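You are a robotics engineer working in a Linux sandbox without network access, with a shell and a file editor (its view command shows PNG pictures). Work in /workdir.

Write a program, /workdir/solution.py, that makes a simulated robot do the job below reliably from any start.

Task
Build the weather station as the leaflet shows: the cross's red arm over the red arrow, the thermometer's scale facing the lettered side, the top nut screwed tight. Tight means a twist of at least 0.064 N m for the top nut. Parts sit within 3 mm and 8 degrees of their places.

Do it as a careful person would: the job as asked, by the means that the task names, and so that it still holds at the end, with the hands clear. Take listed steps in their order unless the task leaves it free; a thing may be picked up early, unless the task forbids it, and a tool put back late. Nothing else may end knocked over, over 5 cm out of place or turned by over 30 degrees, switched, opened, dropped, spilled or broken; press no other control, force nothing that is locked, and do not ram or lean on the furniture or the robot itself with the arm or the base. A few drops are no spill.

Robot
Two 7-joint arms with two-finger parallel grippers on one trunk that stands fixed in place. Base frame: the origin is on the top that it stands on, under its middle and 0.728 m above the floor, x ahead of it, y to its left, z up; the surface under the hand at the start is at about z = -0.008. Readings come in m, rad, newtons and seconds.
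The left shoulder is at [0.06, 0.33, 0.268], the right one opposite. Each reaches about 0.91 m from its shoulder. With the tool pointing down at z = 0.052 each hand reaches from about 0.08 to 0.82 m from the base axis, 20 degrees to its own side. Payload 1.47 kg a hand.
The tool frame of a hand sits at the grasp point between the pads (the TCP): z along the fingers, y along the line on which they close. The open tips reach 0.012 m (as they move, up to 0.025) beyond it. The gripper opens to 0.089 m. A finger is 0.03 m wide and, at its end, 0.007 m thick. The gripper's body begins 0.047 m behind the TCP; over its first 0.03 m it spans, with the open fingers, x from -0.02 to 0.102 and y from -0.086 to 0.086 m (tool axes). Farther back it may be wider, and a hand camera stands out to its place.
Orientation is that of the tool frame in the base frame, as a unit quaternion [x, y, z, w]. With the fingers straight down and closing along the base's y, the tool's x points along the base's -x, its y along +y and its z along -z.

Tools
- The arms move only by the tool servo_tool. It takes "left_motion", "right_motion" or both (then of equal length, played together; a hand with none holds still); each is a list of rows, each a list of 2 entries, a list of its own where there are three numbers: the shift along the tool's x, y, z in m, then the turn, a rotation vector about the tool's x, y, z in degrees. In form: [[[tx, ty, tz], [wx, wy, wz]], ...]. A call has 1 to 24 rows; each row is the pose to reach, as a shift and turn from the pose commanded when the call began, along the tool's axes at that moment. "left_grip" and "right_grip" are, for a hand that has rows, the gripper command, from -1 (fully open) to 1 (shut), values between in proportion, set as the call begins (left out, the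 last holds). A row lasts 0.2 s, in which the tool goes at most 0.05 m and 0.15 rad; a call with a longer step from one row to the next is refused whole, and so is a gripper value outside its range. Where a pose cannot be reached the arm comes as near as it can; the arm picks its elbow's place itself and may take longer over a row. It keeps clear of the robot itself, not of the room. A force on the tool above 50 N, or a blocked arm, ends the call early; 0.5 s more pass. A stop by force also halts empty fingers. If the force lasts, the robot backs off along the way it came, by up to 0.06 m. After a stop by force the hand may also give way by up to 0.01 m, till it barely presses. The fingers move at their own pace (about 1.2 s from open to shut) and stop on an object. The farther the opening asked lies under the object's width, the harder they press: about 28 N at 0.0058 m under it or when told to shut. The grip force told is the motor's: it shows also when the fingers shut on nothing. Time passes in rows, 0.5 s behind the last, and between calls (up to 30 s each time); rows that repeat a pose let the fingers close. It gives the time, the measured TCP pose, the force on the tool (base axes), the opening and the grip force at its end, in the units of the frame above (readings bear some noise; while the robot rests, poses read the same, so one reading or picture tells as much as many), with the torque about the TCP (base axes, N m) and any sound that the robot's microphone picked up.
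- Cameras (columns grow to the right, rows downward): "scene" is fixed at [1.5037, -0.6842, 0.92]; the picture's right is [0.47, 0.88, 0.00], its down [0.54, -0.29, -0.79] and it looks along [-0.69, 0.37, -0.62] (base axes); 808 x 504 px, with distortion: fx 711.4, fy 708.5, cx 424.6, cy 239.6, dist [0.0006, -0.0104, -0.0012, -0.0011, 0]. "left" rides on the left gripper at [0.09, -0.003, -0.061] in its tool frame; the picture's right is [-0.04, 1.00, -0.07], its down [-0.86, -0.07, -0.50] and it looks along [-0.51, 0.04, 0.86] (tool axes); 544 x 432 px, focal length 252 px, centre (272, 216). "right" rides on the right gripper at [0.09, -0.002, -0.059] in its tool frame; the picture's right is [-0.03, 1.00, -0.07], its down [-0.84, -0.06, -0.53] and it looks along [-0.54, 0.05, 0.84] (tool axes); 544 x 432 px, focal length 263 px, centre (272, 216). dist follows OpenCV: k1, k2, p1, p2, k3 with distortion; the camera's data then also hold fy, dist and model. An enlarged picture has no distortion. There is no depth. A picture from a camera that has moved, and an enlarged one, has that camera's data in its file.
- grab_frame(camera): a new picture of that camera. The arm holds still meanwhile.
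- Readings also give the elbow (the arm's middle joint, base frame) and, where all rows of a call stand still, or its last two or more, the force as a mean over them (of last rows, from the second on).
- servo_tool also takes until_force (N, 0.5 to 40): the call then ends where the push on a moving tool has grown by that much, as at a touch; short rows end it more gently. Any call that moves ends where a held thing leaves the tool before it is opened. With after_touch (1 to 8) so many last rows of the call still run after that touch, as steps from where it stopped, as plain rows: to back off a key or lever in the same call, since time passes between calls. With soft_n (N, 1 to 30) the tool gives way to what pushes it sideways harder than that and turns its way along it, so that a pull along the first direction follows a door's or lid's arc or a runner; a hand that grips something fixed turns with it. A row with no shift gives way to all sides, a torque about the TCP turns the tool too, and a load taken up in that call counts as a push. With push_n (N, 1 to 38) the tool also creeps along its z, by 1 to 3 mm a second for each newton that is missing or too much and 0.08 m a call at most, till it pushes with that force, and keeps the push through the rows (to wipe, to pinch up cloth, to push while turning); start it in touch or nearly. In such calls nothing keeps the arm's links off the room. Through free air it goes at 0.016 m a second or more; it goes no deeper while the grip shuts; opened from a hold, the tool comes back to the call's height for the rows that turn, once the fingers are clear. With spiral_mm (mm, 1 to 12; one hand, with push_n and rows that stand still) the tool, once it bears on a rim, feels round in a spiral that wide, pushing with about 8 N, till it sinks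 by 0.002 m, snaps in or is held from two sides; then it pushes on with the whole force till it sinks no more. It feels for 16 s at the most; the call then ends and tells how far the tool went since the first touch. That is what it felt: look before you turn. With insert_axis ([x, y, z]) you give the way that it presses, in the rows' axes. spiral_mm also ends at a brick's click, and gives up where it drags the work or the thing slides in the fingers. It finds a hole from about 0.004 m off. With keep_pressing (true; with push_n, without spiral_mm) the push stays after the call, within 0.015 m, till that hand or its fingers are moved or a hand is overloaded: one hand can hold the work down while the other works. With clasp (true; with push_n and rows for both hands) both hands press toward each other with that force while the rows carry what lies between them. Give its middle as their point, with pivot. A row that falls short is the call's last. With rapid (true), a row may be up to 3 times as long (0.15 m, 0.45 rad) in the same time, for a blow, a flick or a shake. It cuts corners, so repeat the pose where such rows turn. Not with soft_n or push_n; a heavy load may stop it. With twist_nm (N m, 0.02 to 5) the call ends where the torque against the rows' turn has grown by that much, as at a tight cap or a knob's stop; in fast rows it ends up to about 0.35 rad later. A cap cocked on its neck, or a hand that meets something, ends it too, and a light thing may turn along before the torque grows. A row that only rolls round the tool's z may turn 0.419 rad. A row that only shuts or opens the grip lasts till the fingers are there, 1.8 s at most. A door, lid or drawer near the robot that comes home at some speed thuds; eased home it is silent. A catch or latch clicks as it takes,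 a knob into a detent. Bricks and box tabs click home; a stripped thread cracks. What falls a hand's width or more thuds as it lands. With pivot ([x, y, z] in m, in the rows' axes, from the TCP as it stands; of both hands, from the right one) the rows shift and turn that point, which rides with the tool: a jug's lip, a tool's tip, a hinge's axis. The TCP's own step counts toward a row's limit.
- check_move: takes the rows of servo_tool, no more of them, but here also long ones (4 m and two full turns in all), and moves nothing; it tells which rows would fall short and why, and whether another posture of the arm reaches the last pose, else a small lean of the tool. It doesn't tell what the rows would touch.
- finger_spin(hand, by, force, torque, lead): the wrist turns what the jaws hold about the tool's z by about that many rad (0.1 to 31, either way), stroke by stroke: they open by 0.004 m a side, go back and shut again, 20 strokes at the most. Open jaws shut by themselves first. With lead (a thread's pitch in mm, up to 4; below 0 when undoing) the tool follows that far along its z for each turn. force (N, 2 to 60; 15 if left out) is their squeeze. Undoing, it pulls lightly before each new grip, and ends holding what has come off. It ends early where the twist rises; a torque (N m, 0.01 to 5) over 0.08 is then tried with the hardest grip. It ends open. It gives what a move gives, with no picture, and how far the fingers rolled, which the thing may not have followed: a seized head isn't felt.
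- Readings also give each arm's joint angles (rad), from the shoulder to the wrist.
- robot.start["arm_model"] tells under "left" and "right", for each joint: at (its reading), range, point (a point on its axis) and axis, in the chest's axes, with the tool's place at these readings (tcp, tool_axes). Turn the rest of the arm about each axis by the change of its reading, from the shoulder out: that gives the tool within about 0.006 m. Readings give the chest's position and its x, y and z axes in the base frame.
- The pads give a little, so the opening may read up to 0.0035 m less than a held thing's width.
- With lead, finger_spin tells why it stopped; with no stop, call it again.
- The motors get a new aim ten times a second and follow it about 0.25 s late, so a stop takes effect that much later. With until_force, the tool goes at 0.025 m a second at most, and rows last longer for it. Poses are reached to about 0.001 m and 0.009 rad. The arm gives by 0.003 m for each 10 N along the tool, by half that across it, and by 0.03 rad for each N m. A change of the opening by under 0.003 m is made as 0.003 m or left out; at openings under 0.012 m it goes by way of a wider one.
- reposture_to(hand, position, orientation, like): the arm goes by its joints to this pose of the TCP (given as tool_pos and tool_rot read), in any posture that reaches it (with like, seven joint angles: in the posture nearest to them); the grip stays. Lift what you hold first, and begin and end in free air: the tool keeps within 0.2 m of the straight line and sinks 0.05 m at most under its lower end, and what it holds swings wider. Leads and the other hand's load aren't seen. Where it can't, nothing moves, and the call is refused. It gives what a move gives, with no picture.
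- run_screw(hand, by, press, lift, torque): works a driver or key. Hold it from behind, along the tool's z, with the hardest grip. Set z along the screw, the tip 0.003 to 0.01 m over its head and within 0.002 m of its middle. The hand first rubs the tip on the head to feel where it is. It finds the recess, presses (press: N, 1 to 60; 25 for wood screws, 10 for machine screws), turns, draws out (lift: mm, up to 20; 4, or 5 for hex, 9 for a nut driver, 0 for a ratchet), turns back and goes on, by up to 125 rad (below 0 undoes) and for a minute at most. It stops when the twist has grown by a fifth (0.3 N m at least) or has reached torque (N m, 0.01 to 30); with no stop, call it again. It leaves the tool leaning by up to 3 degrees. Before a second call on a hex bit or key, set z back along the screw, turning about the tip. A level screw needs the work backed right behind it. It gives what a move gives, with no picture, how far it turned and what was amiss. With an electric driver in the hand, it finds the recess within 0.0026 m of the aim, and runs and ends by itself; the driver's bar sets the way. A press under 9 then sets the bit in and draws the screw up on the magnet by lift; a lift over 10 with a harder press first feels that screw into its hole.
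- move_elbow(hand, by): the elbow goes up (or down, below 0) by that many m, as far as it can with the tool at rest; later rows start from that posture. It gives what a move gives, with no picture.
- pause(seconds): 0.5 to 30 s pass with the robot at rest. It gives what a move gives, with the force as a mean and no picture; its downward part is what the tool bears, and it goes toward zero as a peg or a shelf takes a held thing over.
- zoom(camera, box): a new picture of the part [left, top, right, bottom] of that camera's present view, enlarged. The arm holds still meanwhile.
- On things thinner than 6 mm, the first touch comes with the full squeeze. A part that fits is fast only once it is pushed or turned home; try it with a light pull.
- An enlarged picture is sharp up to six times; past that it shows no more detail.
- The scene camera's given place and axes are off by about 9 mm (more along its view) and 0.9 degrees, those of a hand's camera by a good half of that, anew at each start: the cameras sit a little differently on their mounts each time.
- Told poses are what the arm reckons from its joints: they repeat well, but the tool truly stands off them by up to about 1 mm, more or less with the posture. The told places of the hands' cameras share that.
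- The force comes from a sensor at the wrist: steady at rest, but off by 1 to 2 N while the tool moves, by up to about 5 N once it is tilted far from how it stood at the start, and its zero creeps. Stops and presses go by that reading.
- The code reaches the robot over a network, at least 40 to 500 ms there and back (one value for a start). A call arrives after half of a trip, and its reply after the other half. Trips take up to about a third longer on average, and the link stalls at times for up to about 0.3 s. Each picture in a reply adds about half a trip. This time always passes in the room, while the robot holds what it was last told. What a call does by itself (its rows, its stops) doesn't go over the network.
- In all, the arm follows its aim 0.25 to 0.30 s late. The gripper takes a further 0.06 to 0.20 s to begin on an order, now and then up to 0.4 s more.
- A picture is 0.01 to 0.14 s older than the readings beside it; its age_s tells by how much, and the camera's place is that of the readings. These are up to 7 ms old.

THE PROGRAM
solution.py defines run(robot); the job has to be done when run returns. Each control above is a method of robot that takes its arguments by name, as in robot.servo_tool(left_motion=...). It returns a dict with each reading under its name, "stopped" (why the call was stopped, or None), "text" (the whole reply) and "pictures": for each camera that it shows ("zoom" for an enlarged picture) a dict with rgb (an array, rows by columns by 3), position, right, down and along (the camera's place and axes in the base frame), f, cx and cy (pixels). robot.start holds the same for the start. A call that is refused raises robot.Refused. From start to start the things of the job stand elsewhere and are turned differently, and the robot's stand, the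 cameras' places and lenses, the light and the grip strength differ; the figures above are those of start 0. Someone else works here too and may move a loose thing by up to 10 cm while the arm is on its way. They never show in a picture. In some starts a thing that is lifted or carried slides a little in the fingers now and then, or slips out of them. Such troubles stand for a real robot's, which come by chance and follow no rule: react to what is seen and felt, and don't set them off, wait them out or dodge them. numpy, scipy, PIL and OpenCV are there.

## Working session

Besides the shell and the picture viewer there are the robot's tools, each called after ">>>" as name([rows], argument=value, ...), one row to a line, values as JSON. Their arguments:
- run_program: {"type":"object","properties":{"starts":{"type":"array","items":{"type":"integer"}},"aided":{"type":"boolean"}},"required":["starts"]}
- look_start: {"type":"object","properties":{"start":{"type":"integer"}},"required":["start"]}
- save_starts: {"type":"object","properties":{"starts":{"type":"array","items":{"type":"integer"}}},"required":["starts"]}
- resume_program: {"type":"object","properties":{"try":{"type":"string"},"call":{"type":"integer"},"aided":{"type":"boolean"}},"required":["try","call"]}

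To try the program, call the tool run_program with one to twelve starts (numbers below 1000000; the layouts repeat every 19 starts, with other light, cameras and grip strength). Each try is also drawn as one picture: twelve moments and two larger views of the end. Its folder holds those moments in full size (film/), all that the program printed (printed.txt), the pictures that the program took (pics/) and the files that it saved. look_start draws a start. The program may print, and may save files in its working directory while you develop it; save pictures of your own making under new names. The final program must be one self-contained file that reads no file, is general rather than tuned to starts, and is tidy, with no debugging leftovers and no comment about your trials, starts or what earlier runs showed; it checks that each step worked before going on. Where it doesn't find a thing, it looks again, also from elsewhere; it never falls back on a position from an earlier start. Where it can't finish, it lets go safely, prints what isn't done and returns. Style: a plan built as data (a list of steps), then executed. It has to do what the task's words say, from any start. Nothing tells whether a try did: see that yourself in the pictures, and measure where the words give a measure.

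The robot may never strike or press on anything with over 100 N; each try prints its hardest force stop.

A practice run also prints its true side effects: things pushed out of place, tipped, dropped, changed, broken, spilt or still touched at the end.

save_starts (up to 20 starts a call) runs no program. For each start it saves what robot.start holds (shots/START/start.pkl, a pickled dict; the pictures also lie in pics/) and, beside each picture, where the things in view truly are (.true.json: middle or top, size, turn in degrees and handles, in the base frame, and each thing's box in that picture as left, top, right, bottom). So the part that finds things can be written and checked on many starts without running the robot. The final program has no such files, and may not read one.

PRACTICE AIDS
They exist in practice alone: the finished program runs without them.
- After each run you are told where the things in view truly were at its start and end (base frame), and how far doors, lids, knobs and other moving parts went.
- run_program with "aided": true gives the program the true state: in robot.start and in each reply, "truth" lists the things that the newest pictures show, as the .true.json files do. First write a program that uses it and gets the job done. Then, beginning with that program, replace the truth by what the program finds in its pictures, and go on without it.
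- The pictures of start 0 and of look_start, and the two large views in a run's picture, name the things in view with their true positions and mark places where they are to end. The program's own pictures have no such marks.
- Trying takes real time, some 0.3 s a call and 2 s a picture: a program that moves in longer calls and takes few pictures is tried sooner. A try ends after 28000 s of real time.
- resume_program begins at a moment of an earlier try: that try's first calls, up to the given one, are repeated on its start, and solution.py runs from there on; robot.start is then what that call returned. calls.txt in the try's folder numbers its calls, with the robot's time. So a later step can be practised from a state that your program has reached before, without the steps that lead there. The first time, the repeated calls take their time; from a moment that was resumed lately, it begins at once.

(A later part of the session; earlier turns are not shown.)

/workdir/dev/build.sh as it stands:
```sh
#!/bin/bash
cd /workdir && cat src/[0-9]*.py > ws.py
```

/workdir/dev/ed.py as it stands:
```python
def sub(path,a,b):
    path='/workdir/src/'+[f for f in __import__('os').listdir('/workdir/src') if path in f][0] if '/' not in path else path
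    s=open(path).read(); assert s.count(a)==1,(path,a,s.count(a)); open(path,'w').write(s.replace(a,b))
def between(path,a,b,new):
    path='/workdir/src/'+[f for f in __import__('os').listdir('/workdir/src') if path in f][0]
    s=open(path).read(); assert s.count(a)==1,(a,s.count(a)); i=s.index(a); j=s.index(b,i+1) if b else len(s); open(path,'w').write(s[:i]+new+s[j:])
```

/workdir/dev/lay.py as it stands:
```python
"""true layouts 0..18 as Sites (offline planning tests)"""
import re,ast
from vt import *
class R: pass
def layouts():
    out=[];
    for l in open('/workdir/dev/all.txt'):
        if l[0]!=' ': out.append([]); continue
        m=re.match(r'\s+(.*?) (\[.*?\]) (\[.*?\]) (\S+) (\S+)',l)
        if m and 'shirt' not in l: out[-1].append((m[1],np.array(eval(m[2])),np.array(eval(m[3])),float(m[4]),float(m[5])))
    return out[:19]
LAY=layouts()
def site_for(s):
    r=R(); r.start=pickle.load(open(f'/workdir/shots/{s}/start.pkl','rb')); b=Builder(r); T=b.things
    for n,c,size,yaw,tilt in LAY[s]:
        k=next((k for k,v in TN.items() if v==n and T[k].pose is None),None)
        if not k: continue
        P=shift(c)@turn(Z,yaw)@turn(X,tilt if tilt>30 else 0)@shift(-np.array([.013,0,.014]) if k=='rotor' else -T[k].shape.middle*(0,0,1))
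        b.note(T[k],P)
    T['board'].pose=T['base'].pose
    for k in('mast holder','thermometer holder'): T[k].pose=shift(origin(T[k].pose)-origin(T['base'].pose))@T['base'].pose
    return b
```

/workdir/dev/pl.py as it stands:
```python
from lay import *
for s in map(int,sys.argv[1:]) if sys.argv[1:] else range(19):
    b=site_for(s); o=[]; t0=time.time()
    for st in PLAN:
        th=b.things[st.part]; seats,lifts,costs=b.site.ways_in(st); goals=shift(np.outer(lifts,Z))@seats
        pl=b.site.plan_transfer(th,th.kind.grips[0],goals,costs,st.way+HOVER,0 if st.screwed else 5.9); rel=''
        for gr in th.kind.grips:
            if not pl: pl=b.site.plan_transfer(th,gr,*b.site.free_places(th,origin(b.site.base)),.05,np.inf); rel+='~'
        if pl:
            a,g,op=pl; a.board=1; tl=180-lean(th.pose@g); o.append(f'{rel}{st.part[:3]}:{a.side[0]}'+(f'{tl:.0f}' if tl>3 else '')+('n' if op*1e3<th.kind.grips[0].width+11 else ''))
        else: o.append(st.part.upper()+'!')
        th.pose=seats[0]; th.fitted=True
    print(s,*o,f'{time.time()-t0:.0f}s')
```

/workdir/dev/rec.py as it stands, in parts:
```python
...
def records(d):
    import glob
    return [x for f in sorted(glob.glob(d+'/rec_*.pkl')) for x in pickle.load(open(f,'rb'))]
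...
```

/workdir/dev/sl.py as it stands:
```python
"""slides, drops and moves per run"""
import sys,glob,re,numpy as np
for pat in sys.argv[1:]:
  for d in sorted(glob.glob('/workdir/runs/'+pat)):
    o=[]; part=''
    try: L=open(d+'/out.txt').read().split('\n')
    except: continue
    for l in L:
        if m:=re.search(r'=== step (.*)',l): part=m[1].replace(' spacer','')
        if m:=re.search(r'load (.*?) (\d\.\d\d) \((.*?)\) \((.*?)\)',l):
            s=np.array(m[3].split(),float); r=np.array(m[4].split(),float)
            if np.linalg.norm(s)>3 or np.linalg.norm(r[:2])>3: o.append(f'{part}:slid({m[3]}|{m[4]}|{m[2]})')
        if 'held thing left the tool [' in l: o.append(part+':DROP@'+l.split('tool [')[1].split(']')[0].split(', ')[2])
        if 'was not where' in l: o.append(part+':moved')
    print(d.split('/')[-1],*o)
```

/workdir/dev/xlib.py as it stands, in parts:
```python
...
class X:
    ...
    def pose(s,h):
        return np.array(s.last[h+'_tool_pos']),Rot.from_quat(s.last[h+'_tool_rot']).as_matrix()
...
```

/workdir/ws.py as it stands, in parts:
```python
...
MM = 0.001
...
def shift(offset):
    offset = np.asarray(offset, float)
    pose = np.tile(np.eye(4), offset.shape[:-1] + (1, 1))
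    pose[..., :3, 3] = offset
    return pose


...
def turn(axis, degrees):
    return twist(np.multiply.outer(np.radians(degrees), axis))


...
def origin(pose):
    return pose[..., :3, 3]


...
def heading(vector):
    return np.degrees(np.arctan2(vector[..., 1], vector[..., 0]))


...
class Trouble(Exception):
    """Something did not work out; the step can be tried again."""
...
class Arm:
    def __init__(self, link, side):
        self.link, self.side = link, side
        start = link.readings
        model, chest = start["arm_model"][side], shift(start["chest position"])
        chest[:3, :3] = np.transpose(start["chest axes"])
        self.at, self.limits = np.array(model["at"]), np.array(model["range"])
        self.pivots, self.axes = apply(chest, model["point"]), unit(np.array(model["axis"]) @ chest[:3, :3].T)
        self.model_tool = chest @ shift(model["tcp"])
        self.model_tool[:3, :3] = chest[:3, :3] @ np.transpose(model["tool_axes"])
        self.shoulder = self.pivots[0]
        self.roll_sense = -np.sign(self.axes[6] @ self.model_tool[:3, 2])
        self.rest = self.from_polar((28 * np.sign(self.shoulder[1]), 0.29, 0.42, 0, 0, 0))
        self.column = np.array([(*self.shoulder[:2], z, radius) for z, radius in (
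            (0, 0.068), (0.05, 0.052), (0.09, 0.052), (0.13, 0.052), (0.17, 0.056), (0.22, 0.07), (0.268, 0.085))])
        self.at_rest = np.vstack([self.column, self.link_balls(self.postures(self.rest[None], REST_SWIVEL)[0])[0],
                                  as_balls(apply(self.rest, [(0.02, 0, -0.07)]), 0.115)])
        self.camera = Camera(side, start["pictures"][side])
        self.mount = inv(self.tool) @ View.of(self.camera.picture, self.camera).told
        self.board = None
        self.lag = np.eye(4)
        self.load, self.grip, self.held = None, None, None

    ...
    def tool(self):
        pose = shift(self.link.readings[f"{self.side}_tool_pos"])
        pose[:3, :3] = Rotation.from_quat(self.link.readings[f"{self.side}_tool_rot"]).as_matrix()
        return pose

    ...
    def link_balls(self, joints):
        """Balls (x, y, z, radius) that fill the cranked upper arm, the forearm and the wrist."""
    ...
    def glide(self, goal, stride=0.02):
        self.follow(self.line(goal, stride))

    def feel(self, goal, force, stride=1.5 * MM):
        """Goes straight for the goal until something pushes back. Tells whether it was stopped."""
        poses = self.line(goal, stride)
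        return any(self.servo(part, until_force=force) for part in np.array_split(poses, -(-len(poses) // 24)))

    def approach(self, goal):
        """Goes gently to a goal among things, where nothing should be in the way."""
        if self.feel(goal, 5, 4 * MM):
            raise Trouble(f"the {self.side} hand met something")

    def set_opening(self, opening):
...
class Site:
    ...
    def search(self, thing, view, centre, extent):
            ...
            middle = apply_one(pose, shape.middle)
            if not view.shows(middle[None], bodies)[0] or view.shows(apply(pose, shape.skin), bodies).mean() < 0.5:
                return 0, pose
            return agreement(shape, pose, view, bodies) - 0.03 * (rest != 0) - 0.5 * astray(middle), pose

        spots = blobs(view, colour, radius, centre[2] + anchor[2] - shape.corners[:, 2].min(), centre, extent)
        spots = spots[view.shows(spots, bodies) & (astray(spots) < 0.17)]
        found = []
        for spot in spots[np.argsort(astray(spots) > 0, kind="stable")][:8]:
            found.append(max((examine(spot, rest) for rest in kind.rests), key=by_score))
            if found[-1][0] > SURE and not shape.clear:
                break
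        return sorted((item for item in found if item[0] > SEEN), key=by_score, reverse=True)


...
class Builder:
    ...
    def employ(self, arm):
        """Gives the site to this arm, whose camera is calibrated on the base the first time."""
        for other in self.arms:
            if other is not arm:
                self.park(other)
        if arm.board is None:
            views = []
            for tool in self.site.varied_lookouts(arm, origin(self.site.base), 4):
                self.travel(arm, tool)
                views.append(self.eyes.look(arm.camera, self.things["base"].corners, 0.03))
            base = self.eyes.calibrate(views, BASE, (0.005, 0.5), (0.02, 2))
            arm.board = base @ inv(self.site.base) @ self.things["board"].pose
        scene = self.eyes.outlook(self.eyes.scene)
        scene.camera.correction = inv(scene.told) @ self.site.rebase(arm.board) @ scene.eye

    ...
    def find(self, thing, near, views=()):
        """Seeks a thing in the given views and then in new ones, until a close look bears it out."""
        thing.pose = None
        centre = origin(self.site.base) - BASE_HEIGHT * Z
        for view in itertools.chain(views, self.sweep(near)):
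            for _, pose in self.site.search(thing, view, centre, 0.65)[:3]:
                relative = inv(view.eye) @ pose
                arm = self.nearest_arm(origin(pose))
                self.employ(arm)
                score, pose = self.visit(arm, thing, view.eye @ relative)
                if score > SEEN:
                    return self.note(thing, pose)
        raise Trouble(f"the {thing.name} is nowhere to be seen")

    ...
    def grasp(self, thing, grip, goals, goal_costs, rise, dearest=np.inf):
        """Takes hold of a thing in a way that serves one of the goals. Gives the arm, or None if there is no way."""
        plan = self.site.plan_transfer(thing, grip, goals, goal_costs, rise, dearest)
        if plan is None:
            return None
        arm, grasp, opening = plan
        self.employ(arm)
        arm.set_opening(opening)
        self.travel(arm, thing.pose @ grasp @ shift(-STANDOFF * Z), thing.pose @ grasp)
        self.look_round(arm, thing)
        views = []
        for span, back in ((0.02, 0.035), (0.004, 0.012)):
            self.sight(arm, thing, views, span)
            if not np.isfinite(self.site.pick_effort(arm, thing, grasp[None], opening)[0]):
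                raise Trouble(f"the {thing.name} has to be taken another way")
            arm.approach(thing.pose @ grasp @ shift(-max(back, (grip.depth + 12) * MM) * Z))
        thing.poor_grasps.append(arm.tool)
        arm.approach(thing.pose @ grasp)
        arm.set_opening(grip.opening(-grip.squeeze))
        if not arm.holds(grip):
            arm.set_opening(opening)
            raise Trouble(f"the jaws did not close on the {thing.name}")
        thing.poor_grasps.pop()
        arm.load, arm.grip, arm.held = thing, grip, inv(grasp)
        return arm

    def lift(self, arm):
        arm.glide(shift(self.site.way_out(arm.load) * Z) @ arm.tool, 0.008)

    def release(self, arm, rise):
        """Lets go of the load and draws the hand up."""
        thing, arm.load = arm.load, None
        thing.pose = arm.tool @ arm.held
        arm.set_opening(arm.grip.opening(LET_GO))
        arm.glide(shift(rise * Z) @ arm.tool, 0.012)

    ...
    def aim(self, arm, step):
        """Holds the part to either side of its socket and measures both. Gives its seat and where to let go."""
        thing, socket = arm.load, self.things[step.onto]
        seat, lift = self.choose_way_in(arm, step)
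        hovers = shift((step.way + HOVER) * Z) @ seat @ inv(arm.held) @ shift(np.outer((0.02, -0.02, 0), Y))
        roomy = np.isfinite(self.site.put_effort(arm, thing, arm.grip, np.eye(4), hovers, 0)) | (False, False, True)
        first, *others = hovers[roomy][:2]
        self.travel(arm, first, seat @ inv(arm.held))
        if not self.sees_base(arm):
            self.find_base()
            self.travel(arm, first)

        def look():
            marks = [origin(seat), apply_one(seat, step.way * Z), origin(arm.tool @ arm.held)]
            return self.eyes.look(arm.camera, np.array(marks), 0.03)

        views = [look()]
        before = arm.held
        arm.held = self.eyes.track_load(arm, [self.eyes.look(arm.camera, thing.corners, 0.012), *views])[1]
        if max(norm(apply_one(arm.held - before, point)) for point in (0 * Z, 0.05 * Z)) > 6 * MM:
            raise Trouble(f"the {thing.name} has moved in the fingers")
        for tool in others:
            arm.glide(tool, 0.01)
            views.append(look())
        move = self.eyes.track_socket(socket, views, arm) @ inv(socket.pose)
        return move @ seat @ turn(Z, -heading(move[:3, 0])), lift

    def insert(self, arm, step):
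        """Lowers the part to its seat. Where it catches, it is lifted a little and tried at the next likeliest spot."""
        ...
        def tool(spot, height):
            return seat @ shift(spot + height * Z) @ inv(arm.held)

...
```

```bash
cd /workdir/dev && cat > /tmp/e.py <<'EOF'
from ed import *
sub('40_arm','''        if self.feel(goal, 5, 4 * MM):
            raise Trouble(f"the {self.side} hand met something")
''','''        if self.feel(goal, 5, 4 * MM) or norm(origin(self.tool) - origin(goal)) > 4 * MM:
            raise Trouble(f"the {self.side} hand was held up")
''')
sub('40_arm','''np.vstack([self.column, self.link_balls(''','''np.vstack([self.column + (0, 0, 0, 0.03), self.link_balls(''')
sub('60_site','kind="stable")][:8]:','kind="stable")][:8 if self.base is not None else 30]:')
sub('80_builder','''        views = []
        for span, back in''','''        thing.poor_grasps.append(arm.tool)
        views = []
        for span, back in''')
sub('80_builder','''        thing.poor_grasps.append(arm.tool)
        arm.approach(thing.pose @ grasp)''','''        arm.approach(thing.pose @ grasp)''')
sub('80_builder','''        thing.pose = None
''','''        thing.pose, thing.poor_grasps = None, []
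''')
sub('80_builder','''        return move @ seat @ turn(Z, -heading(move[:3, 0])), lift''','''        return move @ seat @ turn(Z, 0 if step.onto == "base" else -heading(move[:3, 0])), lift''')
EOF
./py /tmp/e.py && bash build.sh && ./py pl.py 4
```

```text
4 mas:r cro:r low:l ~~van:r20n upp:r rot:r nut:r ~tub:l50 fun:l the:r 6s
```

>>> run_program(starts=[97,98,100,101,102,103,106,108,110,112,113,99], aided=true)

```text
start 97: the program ran to its end; ended at 876 s after 319 calls; force stops 0; side effects: none; picture: runs/020_start97/film.png
truly, at the start (base frame, m): mast middle [0.358, -0.298, 0.083], turned 160.0 degrees; direction cross middle [0.289, -0.435, 0.011], turned 100.0 degrees; spacer middle [0.531, -0.262, 0.011], turned -31.0 degrees; wind vane middle [0.488, -0.44, 0.016], turned 58.0 degrees; spacer middle [0.543, 0.249, 0.011], turned 99.0 degrees; wind cup rotor middle [0.721, 0.235, 0.017], turned 117.0 degrees; rain tube middle [0.535, 0.056, 0.041], turned 53.0 degrees; rain funnel middle [0.591, 0.316, 0.01], turned 122.0 degrees; thermometer middle [0.449, 0.087, 0.052], turned -103.0 degrees; top nut middle [0.475, 0.256, 0.011], turned -8.0 degrees; weather station base middle [0.492, -0.124, 0.017], turned 77.0 degrees; grey work board middle [0.511, -0.128, 0.009], turned 77.0 degrees; leaflet middle [0.207, -0.025, 0.127], turned 68.0 degrees
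truly, at the end (base frame, m): mast middle [0.492, -0.123, 0.089], turned 165.0 degrees; direction cross middle [0.492, -0.123, 0.081], turned 76.0 degrees; spacer middle [0.492, -0.124, 0.129], turned -24.0 degrees; wind vane middle [0.491, -0.123, 0.118], turned 89.0 degrees; spacer middle [0.492, -0.123, 0.097], turned 53.0 degrees; wind cup rotor middle [0.495, -0.11, 0.151], turned 76.0 degrees; rain tube middle [0.467, -0.226, 0.051], turned -21.0 degrees; rain funnel middle [0.467, -0.227, 0.094], turned 64.0 degrees; thermometer middle [0.516, -0.021, 0.058], turned 76.0 degrees; top nut middle [0.492, -0.124, 0.163], turned -46.0 degrees; orange t-shirt middle [0.421, 0.501, 0.005], its own corners (two of the hem, then the upper outer ends) [[0.419, 0.614, 0.008], [0.492, 0.595, 0.002], [0.492, 0.515, 0.004], [0.366, 0.544, 0.005]], the middle of its top edge [0.442, 0.61, 0.004], 28% lying open
10 placed; 0 troubles; The weather station is built.

start 98: the program ran to its end; ended at 866 s after 327 calls; force stops 0; side effects: none; picture: runs/020_start98/film.png
truly, at the start (base frame, m): mast middle [0.371, -0.204, 0.086], turned 178.0 degrees; direction cross middle [0.312, -0.372, 0.015], turned -133.0 degrees; spacer middle [0.402, -0.161, 0.015], turned 122.0 degrees; wind vane middle [0.549, -0.426, 0.02], turned -34.0 degrees; spacer middle [0.338, 0.25, 0.006], turned 129.0 degrees; wind cup rotor middle [0.685, 0.347, 0.02], turned -18.0 degrees; rain tube middle [0.438, 0.121, 0.044], turned -79.0 degrees; rain funnel middle [0.619, 0.182, 0.022], turned -42.0 degrees; thermometer middle [0.438, 0.185, 0.056], turned -100.0 degrees; top nut middle [0.571, 0.414, 0.006], turned -115.0 degrees; weather station base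 middle [0.494, -0.022, 0.021], turned 80.0 degrees; grey work board middle [0.513, -0.026, 0.012], turned 80.0 degrees; leaflet middle [0.197, -0.021, 0.13], turned 88.0 degrees
truly, at the end (base frame, m): mast middle [0.493, -0.022, 0.092], turned 77.0 degrees; direction cross middle [0.494, -0.022, 0.085], turned 77.0 degrees; spacer middle [0.494, -0.022, 0.132], turned 132.0 degrees; wind vane middle [0.494, -0.022, 0.121], turned 2.0 degrees; spacer middle [0.494, -0.022, 0.1], turned 100.0 degrees; wind cup rotor middle [0.501, -0.034, 0.154], turned -58.0 degrees; rain tube middle [0.475, -0.126, 0.054], turned -104.0 degrees; rain funnel middle [0.475, -0.126, 0.097], turned -52.0 degrees; thermometer middle [0.511, 0.081, 0.062], turned 80.0 degrees; top nut middle [0.493, -0.022, 0.166], turned -161.0 degrees; orange t-shirt middle [0.385, 0.597, 0.008], its own corners (two of the hem, then the upper outer ends) [[0.376, 0.71, 0.011], [0.45, 0.696, 0.005], [0.455, 0.615, 0.007], [0.327, 0.636, 0.008]], the middle of its top edge [0.399, 0.707, 0.007], 28% lying open
10 placed; 0 troubles; The weather station is built.

start 100: the program ran to its end; ended at 854 s after 408 calls; force stops 0; side effects: none; picture: runs/020_start100/film.png
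truly, at the start (base frame, m): mast middle [0.371, -0.174, 0.079], turned 75.0 degrees; direction cross middle [0.313, -0.274, 0.008], turned -176.0 degrees; spacer middle [0.553, -0.207, 0.008], turned -16.0 degrees; wind vane middle [0.549, -0.294, 0.013], turned -102.0 degrees; spacer middle [0.645, 0.215, 0.008], turned 179.0 degrees; wind cup rotor middle [0.505, 0.276, 0.013], turned -146.0 degrees; rain tube middle [0.379, 0.197, 0.037], turned 44.0 degrees; rain funnel middle [0.394, 0.349, 0.015], turned 145.0 degrees; thermometer middle [0.425, 0.218, 0.049], turned -98.0 degrees; top nut middle [0.59, 0.159, 0.008], turned -124.0 degrees; leaflet middle [0.192, 0.115, 0.123], turned 81.0 degrees; weather station base middle [0.488, 0.012, 0.014], turned 82.0 degrees; grey work board middle [0.508, 0.009, 0.005], turned 82.0 degrees
truly, at the end (base frame, m): mast middle [0.487, 0.012, 0.085], turned 80.0 degrees; direction cross middle [0.487, 0.012, 0.078], turned 81.0 degrees; spacer middle [0.488, 0.013, 0.125], turned -3.0 degrees; wind vane middle [0.488, 0.012, 0.114], turned -54.0 degrees; spacer middle [0.488, 0.012, 0.093], turned 154.0 degrees; wind cup rotor middle [0.473, 0.012, 0.147], turned -174.0 degrees; rain tube middle [0.473, -0.092, 0.047], turned 9.0 degrees; rain funnel middle [0.473, -0.092, 0.09], turned 76.0 degrees; thermometer middle [0.502, 0.116, 0.055], turned 82.0 degrees; top nut middle [0.487, 0.012, 0.159], turned -145.0 degrees
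10 placed; 2 troubles; The weather station is built.

start 101: the program ran to its end; ended at 831 s after 317 calls; force stops 0; side effects: none; picture: runs/020_start101/film.png
truly, at the start (base frame, m): mast middle [0.346, -0.197, 0.086], turned 173.0 degrees; direction cross middle [0.363, -0.377, 0.015], turned 141.0 degrees; spacer middle [0.602, -0.18, 0.015], turned -40.0 degrees; wind vane middle [0.495, -0.41, 0.02], turned 168.0 degrees; spacer middle [0.475, 0.175, 0.015], turned 22.0 degrees; wind cup rotor middle [0.621, 0.134, 0.021], turned -50.0 degrees; rain tube middle [0.446, 0.299, 0.044], turned -52.0 degrees; rain funnel middle [0.587, 0.416, 0.013], turned 172.0 degrees; thermometer middle [0.443, 0.186, 0.056], turned -104.0 degrees; top nut middle [0.686, 0.222, 0.015], turned -160.0 degrees; weather station base middle [0.482, -0.026, 0.021], turned 76.0 degrees; grey work board middle [0.502, -0.03, 0.012], turned 76.0 degrees; leaflet middle [0.181, 0.038, 0.13], turned 73.0 degrees
truly, at the end (base frame, m): mast middle [0.482, -0.026, 0.092], turned 162.0 degrees; direction cross middle [0.482, -0.026, 0.085], turned 72.0 degrees; spacer middle [0.482, -0.025, 0.132], turned -26.0 degrees; wind vane middle [0.482, -0.026, 0.121], turned -160.0 degrees; spacer middle [0.482, -0.026, 0.101], turned 1.0 degrees; wind cup rotor middle [0.485, -0.039, 0.154], turned -78.0 degrees; rain tube middle [0.456, -0.128, 0.054], turned -97.0 degrees; rain funnel middle [0.456, -0.128, 0.097], turned 116.0 degrees; thermometer middle [0.508, 0.076, 0.062], turned 76.0 degrees; top nut middle [0.482, -0.026, 0.166], turned 156.0 degrees; orange t-shirt middle [0.423, 0.6, 0.008], its own corners (two of the hem, then the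 upper outer ends) [[0.423, 0.713, 0.011], [0.496, 0.693, 0.005], [0.494, 0.613, 0.007], [0.368, 0.644, 0.008]], the middle of its top edge [0.446, 0.709, 0.007], 28% lying open
10 placed; 0 troubles; The weather station is built.

start 102: the program ran to its end; ended at 1423 s after 838 calls; force stops 0; side effects: wx funnel is still touched; picture: runs/020_start102/film.png
truly, at the start (base frame, m): mast middle [0.388, -0.18, 0.087], turned 170.0 degrees; direction cross middle [0.449, -0.312, 0.016], turned 111.0 degrees; spacer middle [0.566, 0.011, 0.016], turned 162.0 degrees; wind vane middle [0.593, -0.371, 0.021], turned 178.0 degrees; spacer middle [0.367, 0.315, 0.007], turned 33.0 degrees; wind cup rotor middle [0.605, 0.378, 0.022], turned 117.0 degrees; rain tube middle [0.393, 0.125, 0.045], turned -154.0 degrees; rain funnel middle [0.452, 0.395, 0.023], turned 176.0 degrees; thermometer middle [0.429, 0.213, 0.057], turned -96.0 degrees; top nut middle [0.314, 0.304, 0.007], turned -32.0 degrees; leaflet middle [0.216, -0.012, 0.131], turned 85.0 degrees; weather station base middle [0.499, 0.009, 0.022], turned 84.0 degrees; grey work board middle [0.518, 0.007, 0.013], turned 84.0 degrees
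truly, at the end (base frame, m): mast middle [0.498, 0.01, 0.093], turned 170.0 degrees; direction cross middle [0.498, 0.01, 0.086], turned 79.0 degrees; spacer middle [0.498, 0.01, 0.134], turned 149.0 degrees; wind vane middle [0.498, 0.01, 0.123], turned -147.0 degrees; spacer middle [0.498, 0.01, 0.102], turned -5.0 degrees; wind cup rotor middle [0.502, 0.024, 0.155], turned 76.0 degrees; rain tube middle [0.484, -0.095, 0.055], turned -179.0 degrees; rain funnel middle [0.482, -0.094, 0.211], turned 4.0 degrees; thermometer middle [0.429, 0.213, 0.057], turned -96.0 degrees; top nut middle [0.498, 0.01, 0.167], turned -70.0 degrees; weather station base middle [0.498, 0.01, 0.022], turned 82.0 degrees; grey work board middle [0.518, 0.007, 0.013], turned 84.0 degrees; leaflet middle [0.216, -0.012, 0.131], turned 85.0 degrees
8 placed; 30 troubles; Not fitted: funnel, thermometer.

start 103: the program ran to its end; ended at 922 s after 373 calls; force stops 0; side effects: none; picture: runs/020_start103/film.png
truly, at the start (base frame, m): mast middle [0.417, -0.194, 0.087], turned 77.0 degrees; direction cross middle [0.421, -0.365, 0.016], turned -61.0 degrees; spacer middle [0.653, -0.07, 0.016], turned -72.0 degrees; wind vane middle [0.624, -0.401, 0.021], turned -48.0 degrees; spacer middle [0.415, 0.092, 0.016], turned -132.0 degrees; wind cup rotor middle [0.577, 0.409, 0.017], turned -82.0 degrees; rain tube middle [0.637, 0.074, 0.046], turned -58.0 degrees; rain funnel middle [0.355, 0.312, 0.015], turned -78.0 degrees; thermometer middle [0.454, 0.199, 0.057], turned -95.0 degrees; top nut middle [0.492, 0.269, 0.016], turned -47.0 degrees; leaflet middle [0.259, 0.019, 0.132], turned 84.0 degrees; weather station base middle [0.525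, -0.004, 0.022], turned 85.0 degrees; grey work board middle [0.545, -0.006, 0.014], turned 85.0 degrees
truly, at the end (base frame, m): mast middle [0.524, -0.003, 0.093], turned 80.0 degrees; direction cross middle [0.524, -0.003, 0.086], turned 79.0 degrees; spacer middle [0.524, -0.004, 0.134], turned -99.0 degrees; wind vane middle [0.524, -0.003, 0.123], turned 5.0 degrees; spacer middle [0.524, -0.003, 0.102], turned -145.0 degrees; wind cup rotor middle [0.514, -0.014, 0.156], turned -131.0 degrees; rain tube middle [0.513, -0.108, 0.056], turned -93.0 degrees; rain funnel middle [0.513, -0.108, 0.099], turned -121.0 degrees; thermometer middle [0.536, 0.101, 0.063], turned 83.0 degrees; top nut middle [0.524, -0.003, 0.167], turned -144.0 degrees; orange t-shirt middle [0.368, 0.605, 0.01], its own corners (two of the hem, then the upper outer ends) [[0.351, 0.717, 0.013], [0.426, 0.709, 0.007], [0.437, 0.628, 0.008], [0.308, 0.64, 0.01]], the middle of its top edge [0.374, 0.716, 0.008], 28% lying open
10 placed; 1 troubles; The weather station is built.

start 106: the program ran to its end; ended at 436 s after 246 calls; force stops 0; side effects: none; picture: runs/020_start106/film.png
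truly, at the start (base frame, m): mast middle [0.289, -0.059, 0.079], turned -125.0 degrees; direction cross middle [0.221, -0.188, 0.008], turned 102.0 degrees; spacer middle [0.467, -0.22, 0.008], turned -46.0 degrees; wind vane middle [0.377, -0.286, 0.013], turned -106.0 degrees; spacer middle [0.538, 0.356, -0.001], turned -62.0 degrees; wind cup rotor middle [0.646, 0.017, 0.013], turned 145.0 degrees; rain tube middle [0.776, 0.237, 0.037], turned -73.0 degrees; rain funnel middle [0.652, 0.487, 0.006], turned -57.0 degrees; thermometer middle [0.554, 0.234, 0.049], turned -132.0 degrees; top nut middle [0.5, 0.212, 0.008], turned 18.0 degrees; leaflet middle [0.248, 0.239, 0.123], turned 65.0 degrees; weather station base middle [0.49, 0.029, 0.014], turned 48.0 degrees; grey work board middle [0.504, 0.015, 0.005], turned 48.0 degrees
truly, at the end (base frame, m): mast middle [0.49, 0.028, 0.085], turned -132.0 degrees; direction cross middle [0.49, 0.029, 0.078], turned 48.0 degrees; spacer middle [0.49, 0.029, 0.094], turned -36.0 degrees; wind vane middle [0.49, 0.028, 0.115], turned -71.0 degrees; spacer middle [0.538, 0.356, -0.001], turned -62.0 degrees; wind cup rotor middle [0.646, 0.017, 0.013], turned 145.0 degrees; rain tube middle [0.776, 0.237, 0.037], turned -73.0 degrees; rain funnel middle [0.652, 0.487, 0.006], turned -57.0 degrees; thermometer middle [0.554, 0.234, 0.049], turned -132.0 degrees; top nut middle [0.5, 0.212, 0.008], turned 18.0 degrees; toy crane jib middle [0.017, 0.535, 0.135], turned to 0.0 degrees (shut 0.0, open 90.0); leaflet middle [0.248, 0.239, 0.123], turned 65.0 degrees; toy crane crank middle [-0.018, 0.555, 0.169], turned to -0.0 degrees (shut 0.0, open 720.0)
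truly, parts that move: toy crane jib turns from 0 (shut) to 90 (open) degrees: 0 at the start, 0 to 0 on the way, 0 at the end; toy crane crank turns from 0 (shut) to 720 (open) degrees: -0 at the start, -0 to -0 on the way, -0 at the end
4 placed; 12 troubles; Not fitted: upper spacer, rotor, nut, tube, funnel, thermometer.

start 108: the program ran to its end; ended at 746 s after 315 calls; force stops 0; side effects: none; picture: runs/020_start108/film.png
truly, at the start (base frame, m): mast middle [0.432, -0.215, 0.086], turned -87.0 degrees; direction cross middle [0.545, -0.352, 0.015], turned -87.0 degrees; spacer middle [0.661, -0.169, 0.015], turned 125.0 degrees; wind vane middle [0.694, -0.254, 0.02], turned -10.0 degrees; spacer middle [0.375, 0.348, 0.015], turned 120.0 degrees; wind cup rotor middle [0.532, 0.413, 0.016], turned -63.0 degrees; rain tube middle [0.384, 0.289, 0.045], turned -173.0 degrees; rain funnel middle [0.638, 0.213, 0.023], turned 104.0 degrees; thermometer middle [0.411, 0.179, 0.056], turned -87.0 degrees; top nut middle [0.538, 0.224, 0.015], turned -28.0 degrees; leaflet middle [0.202, -0.001, 0.131], turned 104.0 degrees; weather station base middle [0.511, -0.011, 0.021], turned 93.0 degrees; grey work board middle [0.531, -0.01, 0.013], turned 93.0 degrees
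truly, at the end (base frame, m): mast middle [0.511, -0.011, 0.092], turned -91.0 degrees; direction cross middle [0.511, -0.011, 0.085], turned 90.0 degrees; spacer middle [0.511, -0.011, 0.133], turned 138.0 degrees; wind vane middle [0.511, -0.01, 0.122], turned 15.0 degrees; spacer middle [0.511, -0.01, 0.101], turned 58.0 degrees; wind cup rotor middle [0.502, -0.022, 0.155], turned -126.0 degrees; rain tube middle [0.515, -0.115, 0.055], turned -142.0 degrees; rain funnel middle [0.705, 0.248, 0.018], turned -107.0 degrees; thermometer middle [0.411, 0.179, 0.056], turned -87.0 degrees; top nut middle [0.511, -0.011, 0.166], turned -60.0 degrees; orange t-shirt middle [0.267, 0.568, 0.009], its own corners (two of the hem, then the upper outer ends) [[0.234, 0.676, 0.012], [0.309, 0.679, 0.006], [0.332, 0.602, 0.007], [0.202, 0.594, 0.009]], the middle of its top edge [0.257, 0.679, 0.007], 28% lying open
8 placed; 12 troubles; Not fitted: funnel, thermometer.

start 110: the program ran to its end; ended at 948 s after 415 calls; force stops 0; side effects: none; picture: runs/020_start110/film.png
truly, at the start (base frame, m): mast middle [0.344, -0.166, 0.084], turned 75.0 degrees; direction cross middle [0.321, -0.348, 0.013], turned -88.0 degrees; spacer middle [0.624, -0.101, 0.013], turned 69.0 degrees; wind vane middle [0.538, -0.33, 0.018], turned 16.0 degrees; spacer middle [0.527, 0.282, 0.013], turned 61.0 degrees; wind cup rotor middle [0.633, 0.281, 0.019], turned -24.0 degrees; rain tube middle [0.389, 0.459, 0.033], turned 142.0 degrees; rain funnel middle [0.645, 0.119, 0.02], turned -93.0 degrees; thermometer middle [0.442, 0.216, 0.054], turned -104.0 degrees; top nut middle [0.546, 0.374, 0.013], turned 83.0 degrees; leaflet middle [0.221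, 0.136, 0.129], turned 73.0 degrees; weather station base middle [0.481, 0.005, 0.019], turned 76.0 degrees; grey work board middle [0.5, 0.0, 0.01], turned 76.0 degrees
truly, at the end (base frame, m): mast middle [0.481, 0.005, 0.09], turned 72.0 degrees; direction cross middle [0.481, 0.005, 0.083], turned 71.0 degrees; spacer middle [0.481, 0.006, 0.131], turned 78.0 degrees; wind vane middle [0.481, 0.006, 0.12], turned 55.0 degrees; spacer middle [0.48, 0.006, 0.099], turned 53.0 degrees; wind cup rotor middle [0.486, -0.007, 0.153], turned -65.0 degrees; rain tube middle [0.455, -0.097, 0.052], turned 126.0 degrees; rain funnel middle [0.456, -0.097, 0.095], turned -167.0 degrees; thermometer middle [0.507, 0.107, 0.06], turned 76.0 degrees; top nut middle [0.481, 0.005, 0.164], turned 72.0 degrees
10 placed; 3 troubles; The weather station is built.

start 112: the program ran to its end; ended at 759 s after 298 calls; force stops 0; side effects: none; picture: runs/020_start112/film.png
truly, at the start (base frame, m): mast middle [0.421, -0.513, 0.079], turned 3.0 degrees; direction cross middle [0.444, -0.674, 0.008], turned 149.0 degrees; spacer middle [0.597, -0.313, 0.008], turned 85.0 degrees; wind vane middle [0.636, -0.55, 0.013], turned -31.0 degrees; spacer middle [0.376, -0.19, 0.008], turned 51.0 degrees; wind cup rotor middle [0.631, -0.009, 0.014], turned -24.0 degrees; rain tube middle [0.448, -0.059, 0.037], turned 148.0 degrees; rain funnel middle [0.631, -0.194, 0.015], turned -92.0 degrees; thermometer middle [0.407, -0.118, 0.049], turned -88.0 degrees; top nut middle [0.395, -0.263, 0.008], turned 95.0 degrees; leaflet middle [0.22, -0.255, 0.123], turned 92.0 degrees; weather station base middle [0.504, -0.31, 0.014], turned 92.0 degrees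; grey work board middle [0.524, -0.309, 0.005], turned 92.0 degrees; orange t-shirt middle [0.27, 0.274, 0.001], its own corners (two of the hem, then the upper outer ends) [[0.238, 0.382, 0.004], [0.314, 0.384, -0.002], [0.335, 0.306, 0.0], [0.206, 0.301, 0.001]], the middle of its top edge [0.261, 0.385, 0.0], 28% lying open
truly, at the end (base frame, m): mast middle [0.504, -0.31, 0.085], turned 88.0 degrees; direction cross middle [0.504, -0.31, 0.078], turned 88.0 degrees; spacer middle [0.504, -0.309, 0.125], turned 84.0 degrees; wind vane middle [0.505, -0.31, 0.114], turned -17.0 degrees; spacer middle [0.504, -0.31, 0.094], turned 20.0 degrees; wind cup rotor middle [0.511, -0.322, 0.147], turned -61.0 degrees; rain tube middle [0.508, -0.415, 0.047], turned 135.0 degrees; rain funnel middle [0.508, -0.416, 0.09], turned -150.0 degrees; thermometer middle [0.501, -0.205, 0.055], turned 92.0 degrees; top nut middle [0.504, -0.31, 0.159], turned 87.0 degrees; leaflet middle [0.22, -0.255, 0.123], turned 92.0 degrees
10 placed; 0 troubles; The weather station is built.

start 113: the program ran to its end; ended at 961 s after 387 calls; force stops 0; side effects: none; picture: runs/020_start113/film.png
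truly, at the start (base frame, m): mast middle [0.426, -0.236, 0.08], turned -172.0 degrees; direction cross middle [0.427, -0.381, 0.009], turned -87.0 degrees; spacer middle [0.687, -0.008, 0.009], turned -69.0 degrees; wind vane middle [0.64, -0.311, 0.014], turned 151.0 degrees; spacer middle [0.471, 0.177, 0.009], turned -161.0 degrees; wind cup rotor middle [0.612, 0.257, 0.015], turned -169.0 degrees; rain tube middle [0.472, 0.318, 0.038], turned -3.0 degrees; rain funnel middle [0.351, 0.332, 0.013], turned -126.0 degrees; thermometer middle [0.426, 0.159, 0.05], turned -90.0 degrees; top nut middle [0.451, 0.417, 0.0], turned 88.0 degrees; leaflet middle [0.221, 0.026, 0.125], turned 94.0 degrees; weather station base middle [0.516, -0.036, 0.015], turned 90.0 degrees; grey work board middle [0.536, -0.036, 0.006], turned 90.0 degrees
truly, at the end (base frame, m): mast middle [0.516, -0.036, 0.086], turned 180.0 degrees; direction cross middle [0.516, -0.036, 0.079], turned 91.0 degrees; spacer middle [0.516, -0.036, 0.095], turned -51.0 degrees; wind vane middle [0.516, -0.036, 0.116], turned -178.0 degrees; spacer middle [0.516, -0.036, 0.127], turned -175.0 degrees; wind cup rotor middle [0.502, -0.032, 0.149], turned 165.0 degrees; rain tube middle [0.516, -0.142, 0.048], turned 102.0 degrees; rain funnel middle [0.517, -0.142, 0.091], turned -25.0 degrees; thermometer middle [0.517, 0.069, 0.056], turned 90.0 degrees; top nut middle [0.516, -0.036, 0.16], turned 31.0 degrees; orange t-shirt middle [0.304, 0.555, 0.003], its own corners (two of the hem, then the upper outer ends) [[0.276, 0.665, 0.005], [0.352, 0.664, 0.0], [0.37, 0.585, 0.001], [0.241, 0.585, 0.003]], the middle of its top edge [0.3, 0.667, 0.001], 28% lying open
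10 placed; 2 troubles; The weather station is built.

start 99: the program ran to its end; ended at 868 s after 320 calls; force stops 0; side effects: none; picture: runs/020_start99/film.png
truly, at the start (base frame, m): mast middle [0.536, -0.214, 0.082], turned -38.0 degrees; direction cross middle [0.631, -0.317, 0.011], turned 100.0 degrees; spacer middle [0.541, 0.098, 0.011], turned 59.0 degrees; wind vane middle [0.765, -0.207, 0.016], turned -125.0 degrees; spacer middle [0.267, -0.05, 0.011], turned 165.0 degrees; wind cup rotor middle [0.281, 0.193, 0.017], turned 147.0 degrees; rain tube middle [0.074, 0.238, 0.032], turned -46.0 degrees; rain funnel middle [0.391, 0.147, 0.019], turned -80.0 degrees; thermometer middle [0.226, 0.03, 0.052], turned -38.0 degrees; top nut middle [0.16, 0.174, 0.011], turned 106.0 degrees; leaflet middle [0.246, -0.281, 0.127], turned 134.0 degrees; weather station base middle [0.435, -0.02, 0.017], turned 142.0 degrees; grey work board middle [0.447, -0.004, 0.009], turned 142.0 degrees
truly, at the end (base frame, m): mast middle [0.434, -0.021, 0.088], turned -43.0 degrees; direction cross middle [0.434, -0.021, 0.081], turned 137.0 degrees; spacer middle [0.434, -0.021, 0.097], turned 34.0 degrees; wind vane middle [0.434, -0.022, 0.118], turned -86.0 degrees; spacer middle [0.434, -0.021, 0.129], turned 155.0 degrees; wind cup rotor middle [0.426, -0.009, 0.151], turned 121.0 degrees; rain tube middle [0.144, 0.188, 0.023], turned 11.0 degrees; rain funnel middle [0.391, 0.147, 0.019], turned -80.0 degrees; thermometer middle [0.226, 0.03, 0.052], turned -38.0 degrees; top nut middle [0.434, -0.021, 0.162], turned 70.0 degrees; leaflet middle [0.246, -0.281, 0.127], turned 134.0 degrees
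7 placed; 12 troubles; Not fitted: tube, funnel, thermometer.
```

```bash
cd /workdir; dev/py sl.py '020*' | cut -c1-400; for s in 106 108 99; do echo "## $s"; grep -v swivel runs/020_start$s/out.txt | grep -m3 -B5 Trouble | cut -c1-170; grep Trouble runs/020_start$s/out.txt | sort | uniq -c | cut -c1-120; done
```

```text
020_start100 vane:DROP@0.0719 vane:DROP@0.0712
020_start101 thermometer:slid(-3.3 -0.4 -0.0|0.0 -0.2 -0.0|0.95)
020_start102
020_start103 vane:DROP@0.1365
020_start106
020_start108 tube:slid(0.2 0.0 4.1|0.0 -0.1 -0.0|0.86) funnel:DROP@0.3673
020_start110 nut:slid(-0.7 -1.0 -2.7|-0.0 -8.5 -0.1|0.91)
020_start112
020_start113 lower:moved lower:slid(-13.4 0.0 -2.2|-0.0 -0.1 -0.0|0.82) thermometer:slid(-3.9 -0.2 0.0|-0.0 -0.0 0.0|0.87)
020_start97
020_start98 thermometer:slid(-3.3 0.7 0.0|0.0 -0.2 -0.0|0.92)
020_start99 tube:DROP@0.1767
## 106
[ 186 t328 c27] === step upper spacer
[ 186 t328 c27] plan upper spacer None
[ 191 t341 c27] track upper spacer 0.75 (2.9 7.3 -0.0) (-0.5 0.4 -7.8) ERR(127.8 85.5 -86.2) yaw-0 tilt90/0
[ 191 t341 c28] plan upper spacer None
[ 191 t341 c28] plan upper spacer None
Trouble: no arm can bring the upper spacer to its place
--
[ 192 t345 c29] plan upper spacer None
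[ 194 t347 c29] track upper spacer 0.74 (-10.5 -11.2 -0.0) (0.1 0.1 4.0) ERR(117.7 74.7 -86.2) yaw-0 tilt90/0
[ 195 t347 c29] track rotor 0.96 (-0.8 -0.4 0.1) (-0.1 0.0 0.2) ERR(1.0 -2.5 0.1) yaw-0 tilt0/0
[ 195 t347 c29] plan upper spacer None
[ 195 t347 c30] plan upper spacer None
Trouble: no arm can bring the upper spacer to its place
[ 196 t351 c30] === step upper spacer
[ 196 t351 c30] plan upper spacer None
[ 198 t354 c31] track upper spacer 0.74 (10.1 11.1 -0.0) (0.4 -0.5 -3.6) ERR(127.5 85.5 -86.2) yaw0 tilt90/0
[ 198 t354 c31] plan upper spacer None
[ 198 t354 c32] plan upper spacer None
Trouble: no arm can bring the upper spacer to its place
     12 Trouble: no arm can bring the upper spacer to its place
## 108
[ 249 t636 c23] === step funnel
[ 249 t636 c24] plan funnel ('left', [-11.39, 0.59, 0.05, 26.81, -0.07, -0.09], 0.073)
[ 253 t647 c25] track funnel 0.96 (1.0 -1.6 -0.6) (0.2 -0.1 0.0) ERR(-1.8 -0.5 -2.3) yaw-0 tilt0/0
[ 255 t651 c25] track funnel 0.96 (0.0 -0.0 0.2) (0.0 0.0 -0.0) ERR(-1.8 -0.5 -2.1) yaw-0 tilt0/0
[ 260 t663 c26]    servo_tool {} the held thing left the tool [0.5755, 0.0649, 0.3673] [-0.3, -0.4, 0.3] ['heard: thud']
Trouble: the left arm did not get through: stopped in row 17 (left hand): the held thing left the tool; the commanded pose is now the measured one
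--
[ 280 t686 c28] === step funnel
[ 280 t686 c28] plan funnel None
[ 282 t690 c28] track funnel 0.91 (-0.2 -0.8 0.9) (0.3 0.7 5.0) ERR(-1.4 0.3 -3.3) yaw0 tilt169/169
[ 282 t690 c29] plan funnel None
[ 282 t690 c29] plan funnel None
Trouble: no arm can bring the funnel to its place
[ 283 t693 c29] === step funnel
[ 283 t693 c29] plan funnel None
[ 285 t695 c30] track funnel 0.90 (-0.2 0.4 0.2) (-0.3 -0.0 -2.0) ERR(-1.5 0.6 -3.1) yaw0 tilt169/169
[ 285 t695 c30] plan funnel None
[ 285 t695 c30] plan funnel None
Trouble: no arm can bring the funnel to its place
     11 Trouble: no arm can bring the funnel to its place
      1 Trouble: the left arm did not get through: stopped in row 17 (left hand): the held thing left the tool; the comm
## 99
[ 259 t732 c24] plan tube None
[ 259 t732 c26] plan tube ('left', [-80.54, 0.1, 0.07, 4.98, -4.3, 49.72], 0.058)
[ 263 t744 c26] track tube 0.82 (0.5 -1.8 0.2) (-0.1 0.1 0.0) ERR(1.2 -2.2 0.9) yaw-0 tilt0/0
[ 265 t748 c26] track tube 0.82 (0.3 -0.7 0.5) (0.1 -0.1 0.0) ERR(1.4 -3.0 1.4) yaw-0 tilt0/0
[ 270 t760 c26]    servo_tool {} the held thing left the tool [0.2139, 0.14, 0.1767] [-1.0, -0.5, 0.6] ['heard: thud']
Trouble: the left arm did not get through: stopped in row 10 (left hand): the held thing left the tool; the commanded pose is now the measured one
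--
[ 284 t781 c29] === step tube
[ 284 t781 c29] plan tube None
[ 286 t785 c29] track tube 0.82 (-0.3 -0.3 0.2) (0.0 -0.1 0.1) ERR(-0.1 -0.1 1.3) yaw0 tilt90/90
[ 286 t785 c30] plan tube None
[ 286 t785 c30] plan tube None
Trouble: no arm can bring the tube to its place
[ 287 t789 c30] === step tube
[ 287 t789 c31] plan tube None
[ 289 t791 c31] track tube 0.83 (0.0 -0.4 -0.0) (0.1 -0.7 -0.0) ERR(-0.0 -0.5 1.3) yaw-0 tilt90/90
[ 289 t791 c32] plan tube None
[ 289 t791 c32] plan tube None
Trouble: no arm can bring the tube to its place
     11 Trouble: no arm can bring the tube to its place
      1 Trouble: the left arm did not get through: stopped in row 10 (left hand): the held thing left the tool; the comm
```

```bash
cd /workdir && grep -E "=== step vane" runs/020_start100/out.txt; cat > /tmp/t.py <<'EOF'
import rec,glob,re
for d in sorted(glob.glob('/workdir/runs/0[12][890]_start*')):
    if '010' in d: continue
    R=rec.records(d); o=[]
    L=open(d+'/out.txt').read(); steps=[(int(m[1]),m[2]) for m in re.finditer(r'\[ *(\d+) t.*=== step (.*)',L)]
    for i,(n,k,r) in enumerate(R):
        for h in('left','right'):
            if n=='servo_tool' and h+'_grip' in k and not isinstance(r,str) and r[h+'_gripper_force']>4:
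                p=[s for c,s in steps if c<i][-1]
                drop=any(not isinstance(x[2],str) and 'left the tool' in (x[2].get('stopped') or '') for x in R[i:i+7])
                if p in('vane','funnel','tube','cross','rotor'): o.append(f"{p[:2]}{h[0]}{r[h+'_grip_width']*1e3:.1f}/{r[h+'_gripper_force']:.0f}"+'!!'*drop)
    print(d[-12:],*o[:10])
EOF
dev/py /tmp/t.py
```

```text
[ 137 t260 c20] === step vane
[ 162 t297 c22] === step vane
[ 185 t327 c24] === step vane
s/018_start0 crl26.0/27 val23.2/27 ror13.2/18 ror24.1/28 tul39.2/17 fur54.0/17
/018_start12 crr26.0/27 var5.2/27 var5.2/26 var5.2/26 var23.2/22 ror23.2/22 tur39.6/17 fur54.8/16
s/018_start4 crr26.0/23 var5.2/23 var5.2/22 var23.1/18 ror23.1/19 tul39.3/18
s/018_start9 crr26.0/22 var23.2/16 ror23.2/16 tur39.5/16 fur54.9/16
/019_start10 crr26.1/27 var23.0/21 ror22.6/21 tur40.2/17 fur54.2/16
/019_start14 crr25.9/27 var24.1/27 ror24.1/27 tur39.6/21 fur54.4/16
/019_start18 crr26.0/27!! crr26.0/27 var23.1/22!! var23.1/21!! var23.1/22!! var23.1/21!! var23.1/22 rol24.0/27 tul39.9/16 fur54.7/16!!
s/019_start4 crr26.0/24 var5.2/22 var22.7/18 ror23.1/18 tul39.3/18 ful53.6/18
020_start100 crr25.9/22 var23.0/17!! var23.0/16!! var23.0/18 rol22.4/16 tul39.0/16 ful52.5/16
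020_start101 crr26.1/19 var23.1/17 rol22.4/16 tul39.6/18 ful54.8/18
020_start102 crr26.0/27 var23.2/24 rol23.2/22 tul40.0/17 ful54.8/16
020_start103 crr26.0/28 var23.1/27!! var23.1/27 rol23.1/22 tul39.5/16 ful54.9/16
020_start106 crl25.8/28 var23.2/27
020_start108 crr26.0/28 var23.1/27 rol23.1/27 tul39.2/21 ful54.8/27!!
020_start110 crr25.9/27 var23.3/22 rol24.0/27 tul39.6/16 ful54.7/16
020_start112 crr25.9/27 var23.3/27 ror23.3/27 tur39.6/16 fur54.8/21
020_start113 crr26.0/22 var23.1/17 rol23.9/22 tul39.7/16 fur54.8/16 ful52.5/16
/020_start97 crr26.0/27 var23.2/22 rol23.9/27 tul39.2/17 ful53.2/16
/020_start98 crr25.9/28 var23.2/27 rol22.4/26 tul39.7/23 ful53.7/16
/020_start99 crr26.0/27 var5.2/26 var23.1/27 ror22.4/26 tul39.3/22!!
```

```bash
cd /workdir && cat dev/wrapper.py && cat > solution.py <<'EOF'
import sys; sys.path.insert(0,'/workdir/dev')
import rec, numpy as np
from dataclasses import replace
def patch(ws,S):
    def build(b):
        th=b.things['vane']; g0=th.kind.grips[0]; Z=ws.Z
        variants={'std':g0,'shut':replace(g0,squeeze=24),'deep':replace(g0,depth=8.5),'turn':replace(g0,headings=(15,195))}
        res={k:[] for k in variants}
        for rep in range(5):
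            for name,g in variants.items():
                try:
                    arm=b.grasp(th,g,th.pose[None],np.zeros(1),.05)
                    if arm is None: res[name].append('N'); continue
                    t0=arm.tool; w=arm.opening; f=b.link.readings[arm.side+'_gripper_force']
                    try:
                        b.lift(arm); arm.glide(ws.shift(.07*Z)@t0); arm.feel(ws.shift(-.002*Z)@t0,3); b.release(arm,.05); r='ok'
                    except ws.Trouble:
                        r='DROP%.0f'%(1e3*(arm.tool[2,3]-t0[2,3])); arm.load=None; th.pose=t0@arm.held
                    res[name].append(f'{r}/{w*1e3:.1f}/{f:.0f}')
                except ws.Trouble as e: res[name].append('T')
        for k,v in res.items(): print(k,*v)
    ws.Builder.build=build
def run(robot): rec.run(robot,state='/workdir/runs/020_start100/state_0137.pkl',patch=patch)
EOF
```

```text
import sys; sys.path.insert(0,'/workdir/dev')
import rec
def run(robot): rec.run(robot)
```

>>> resume_program(try="020_start100", call=137, aided=true)

```text
start 100: the program ran to its end; ended at 859 s after 291 calls; force stops 0; side effects: none; picture: runs/021_start100/film.png
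truly, at the start (base frame, m): mast middle [0.371, -0.174, 0.079], turned 75.0 degrees; direction cross middle [0.313, -0.274, 0.008], turned -176.0 degrees; spacer middle [0.553, -0.207, 0.008], turned -16.0 degrees; wind vane middle [0.549, -0.294, 0.013], turned -102.0 degrees; spacer middle [0.645, 0.215, 0.008], turned 179.0 degrees; wind cup rotor middle [0.505, 0.276, 0.013], turned -146.0 degrees; rain tube middle [0.379, 0.197, 0.037], turned 44.0 degrees; rain funnel middle [0.394, 0.349, 0.015], turned 145.0 degrees; thermometer middle [0.425, 0.218, 0.049], turned -98.0 degrees; top nut middle [0.59, 0.159, 0.008], turned -124.0 degrees; leaflet middle [0.192, 0.115, 0.123], turned 81.0 degrees; weather station base middle [0.488, 0.012, 0.014], turned 82.0 degrees; grey work board middle [0.508, 0.009, 0.005], turned 82.0 degrees
truly, at the end (base frame, m): mast middle [0.488, 0.012, 0.085], turned 82.0 degrees; direction cross middle [0.488, 0.012, 0.078], turned 82.0 degrees; spacer middle [0.553, -0.207, 0.008], turned -16.0 degrees; wind vane middle [0.551, -0.298, 0.013], turned -99.0 degrees; spacer middle [0.488, 0.012, 0.094], turned 155.0 degrees; wind cup rotor middle [0.505, 0.276, 0.013], turned -146.0 degrees; rain tube middle [0.379, 0.197, 0.037], turned 44.0 degrees; rain funnel middle [0.394, 0.349, 0.015], turned 145.0 degrees; thermometer middle [0.425, 0.218, 0.049], turned -98.0 degrees; top nut middle [0.59, 0.159, 0.008], turned -124.0 degrees; grey work board middle [0.508, 0.009, 0.005], turned 82.0 degrees; weather station base middle [0.488, 0.012, 0.014], turned 82.0 degrees
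0 placed; 0 troubles; turn ok/22.7/16 ok/23.0/17 ok/23.0/16 ok/23.0/17 ok/23.0/16
```

```bash
cd /workdir && tail -5 runs/021*/out.txt
```

```text
[ 289 t856 c12]    servo_tool {'until_force': 3} touch [0.5515, -0.2972, 0.0308] [-0.4, -0.2, 0.2] []
std DROP40/23.0/16 ok/23.0/17 ok/23.0/17 ok/23.0/17 ok/23.0/16
shut DROP40/23.0/28 ok/23.0/28 ok/23.0/28 ok/23.0/28 ok/23.0/28
deep ok/24.0/22 ok/23.0/16 ok/23.0/16 ok/23.0/17 ok/22.7/17
turn ok/22.7/16 ok/23.0/17 ok/23.0/16 ok/23.0/17 ok/23.0/16
```

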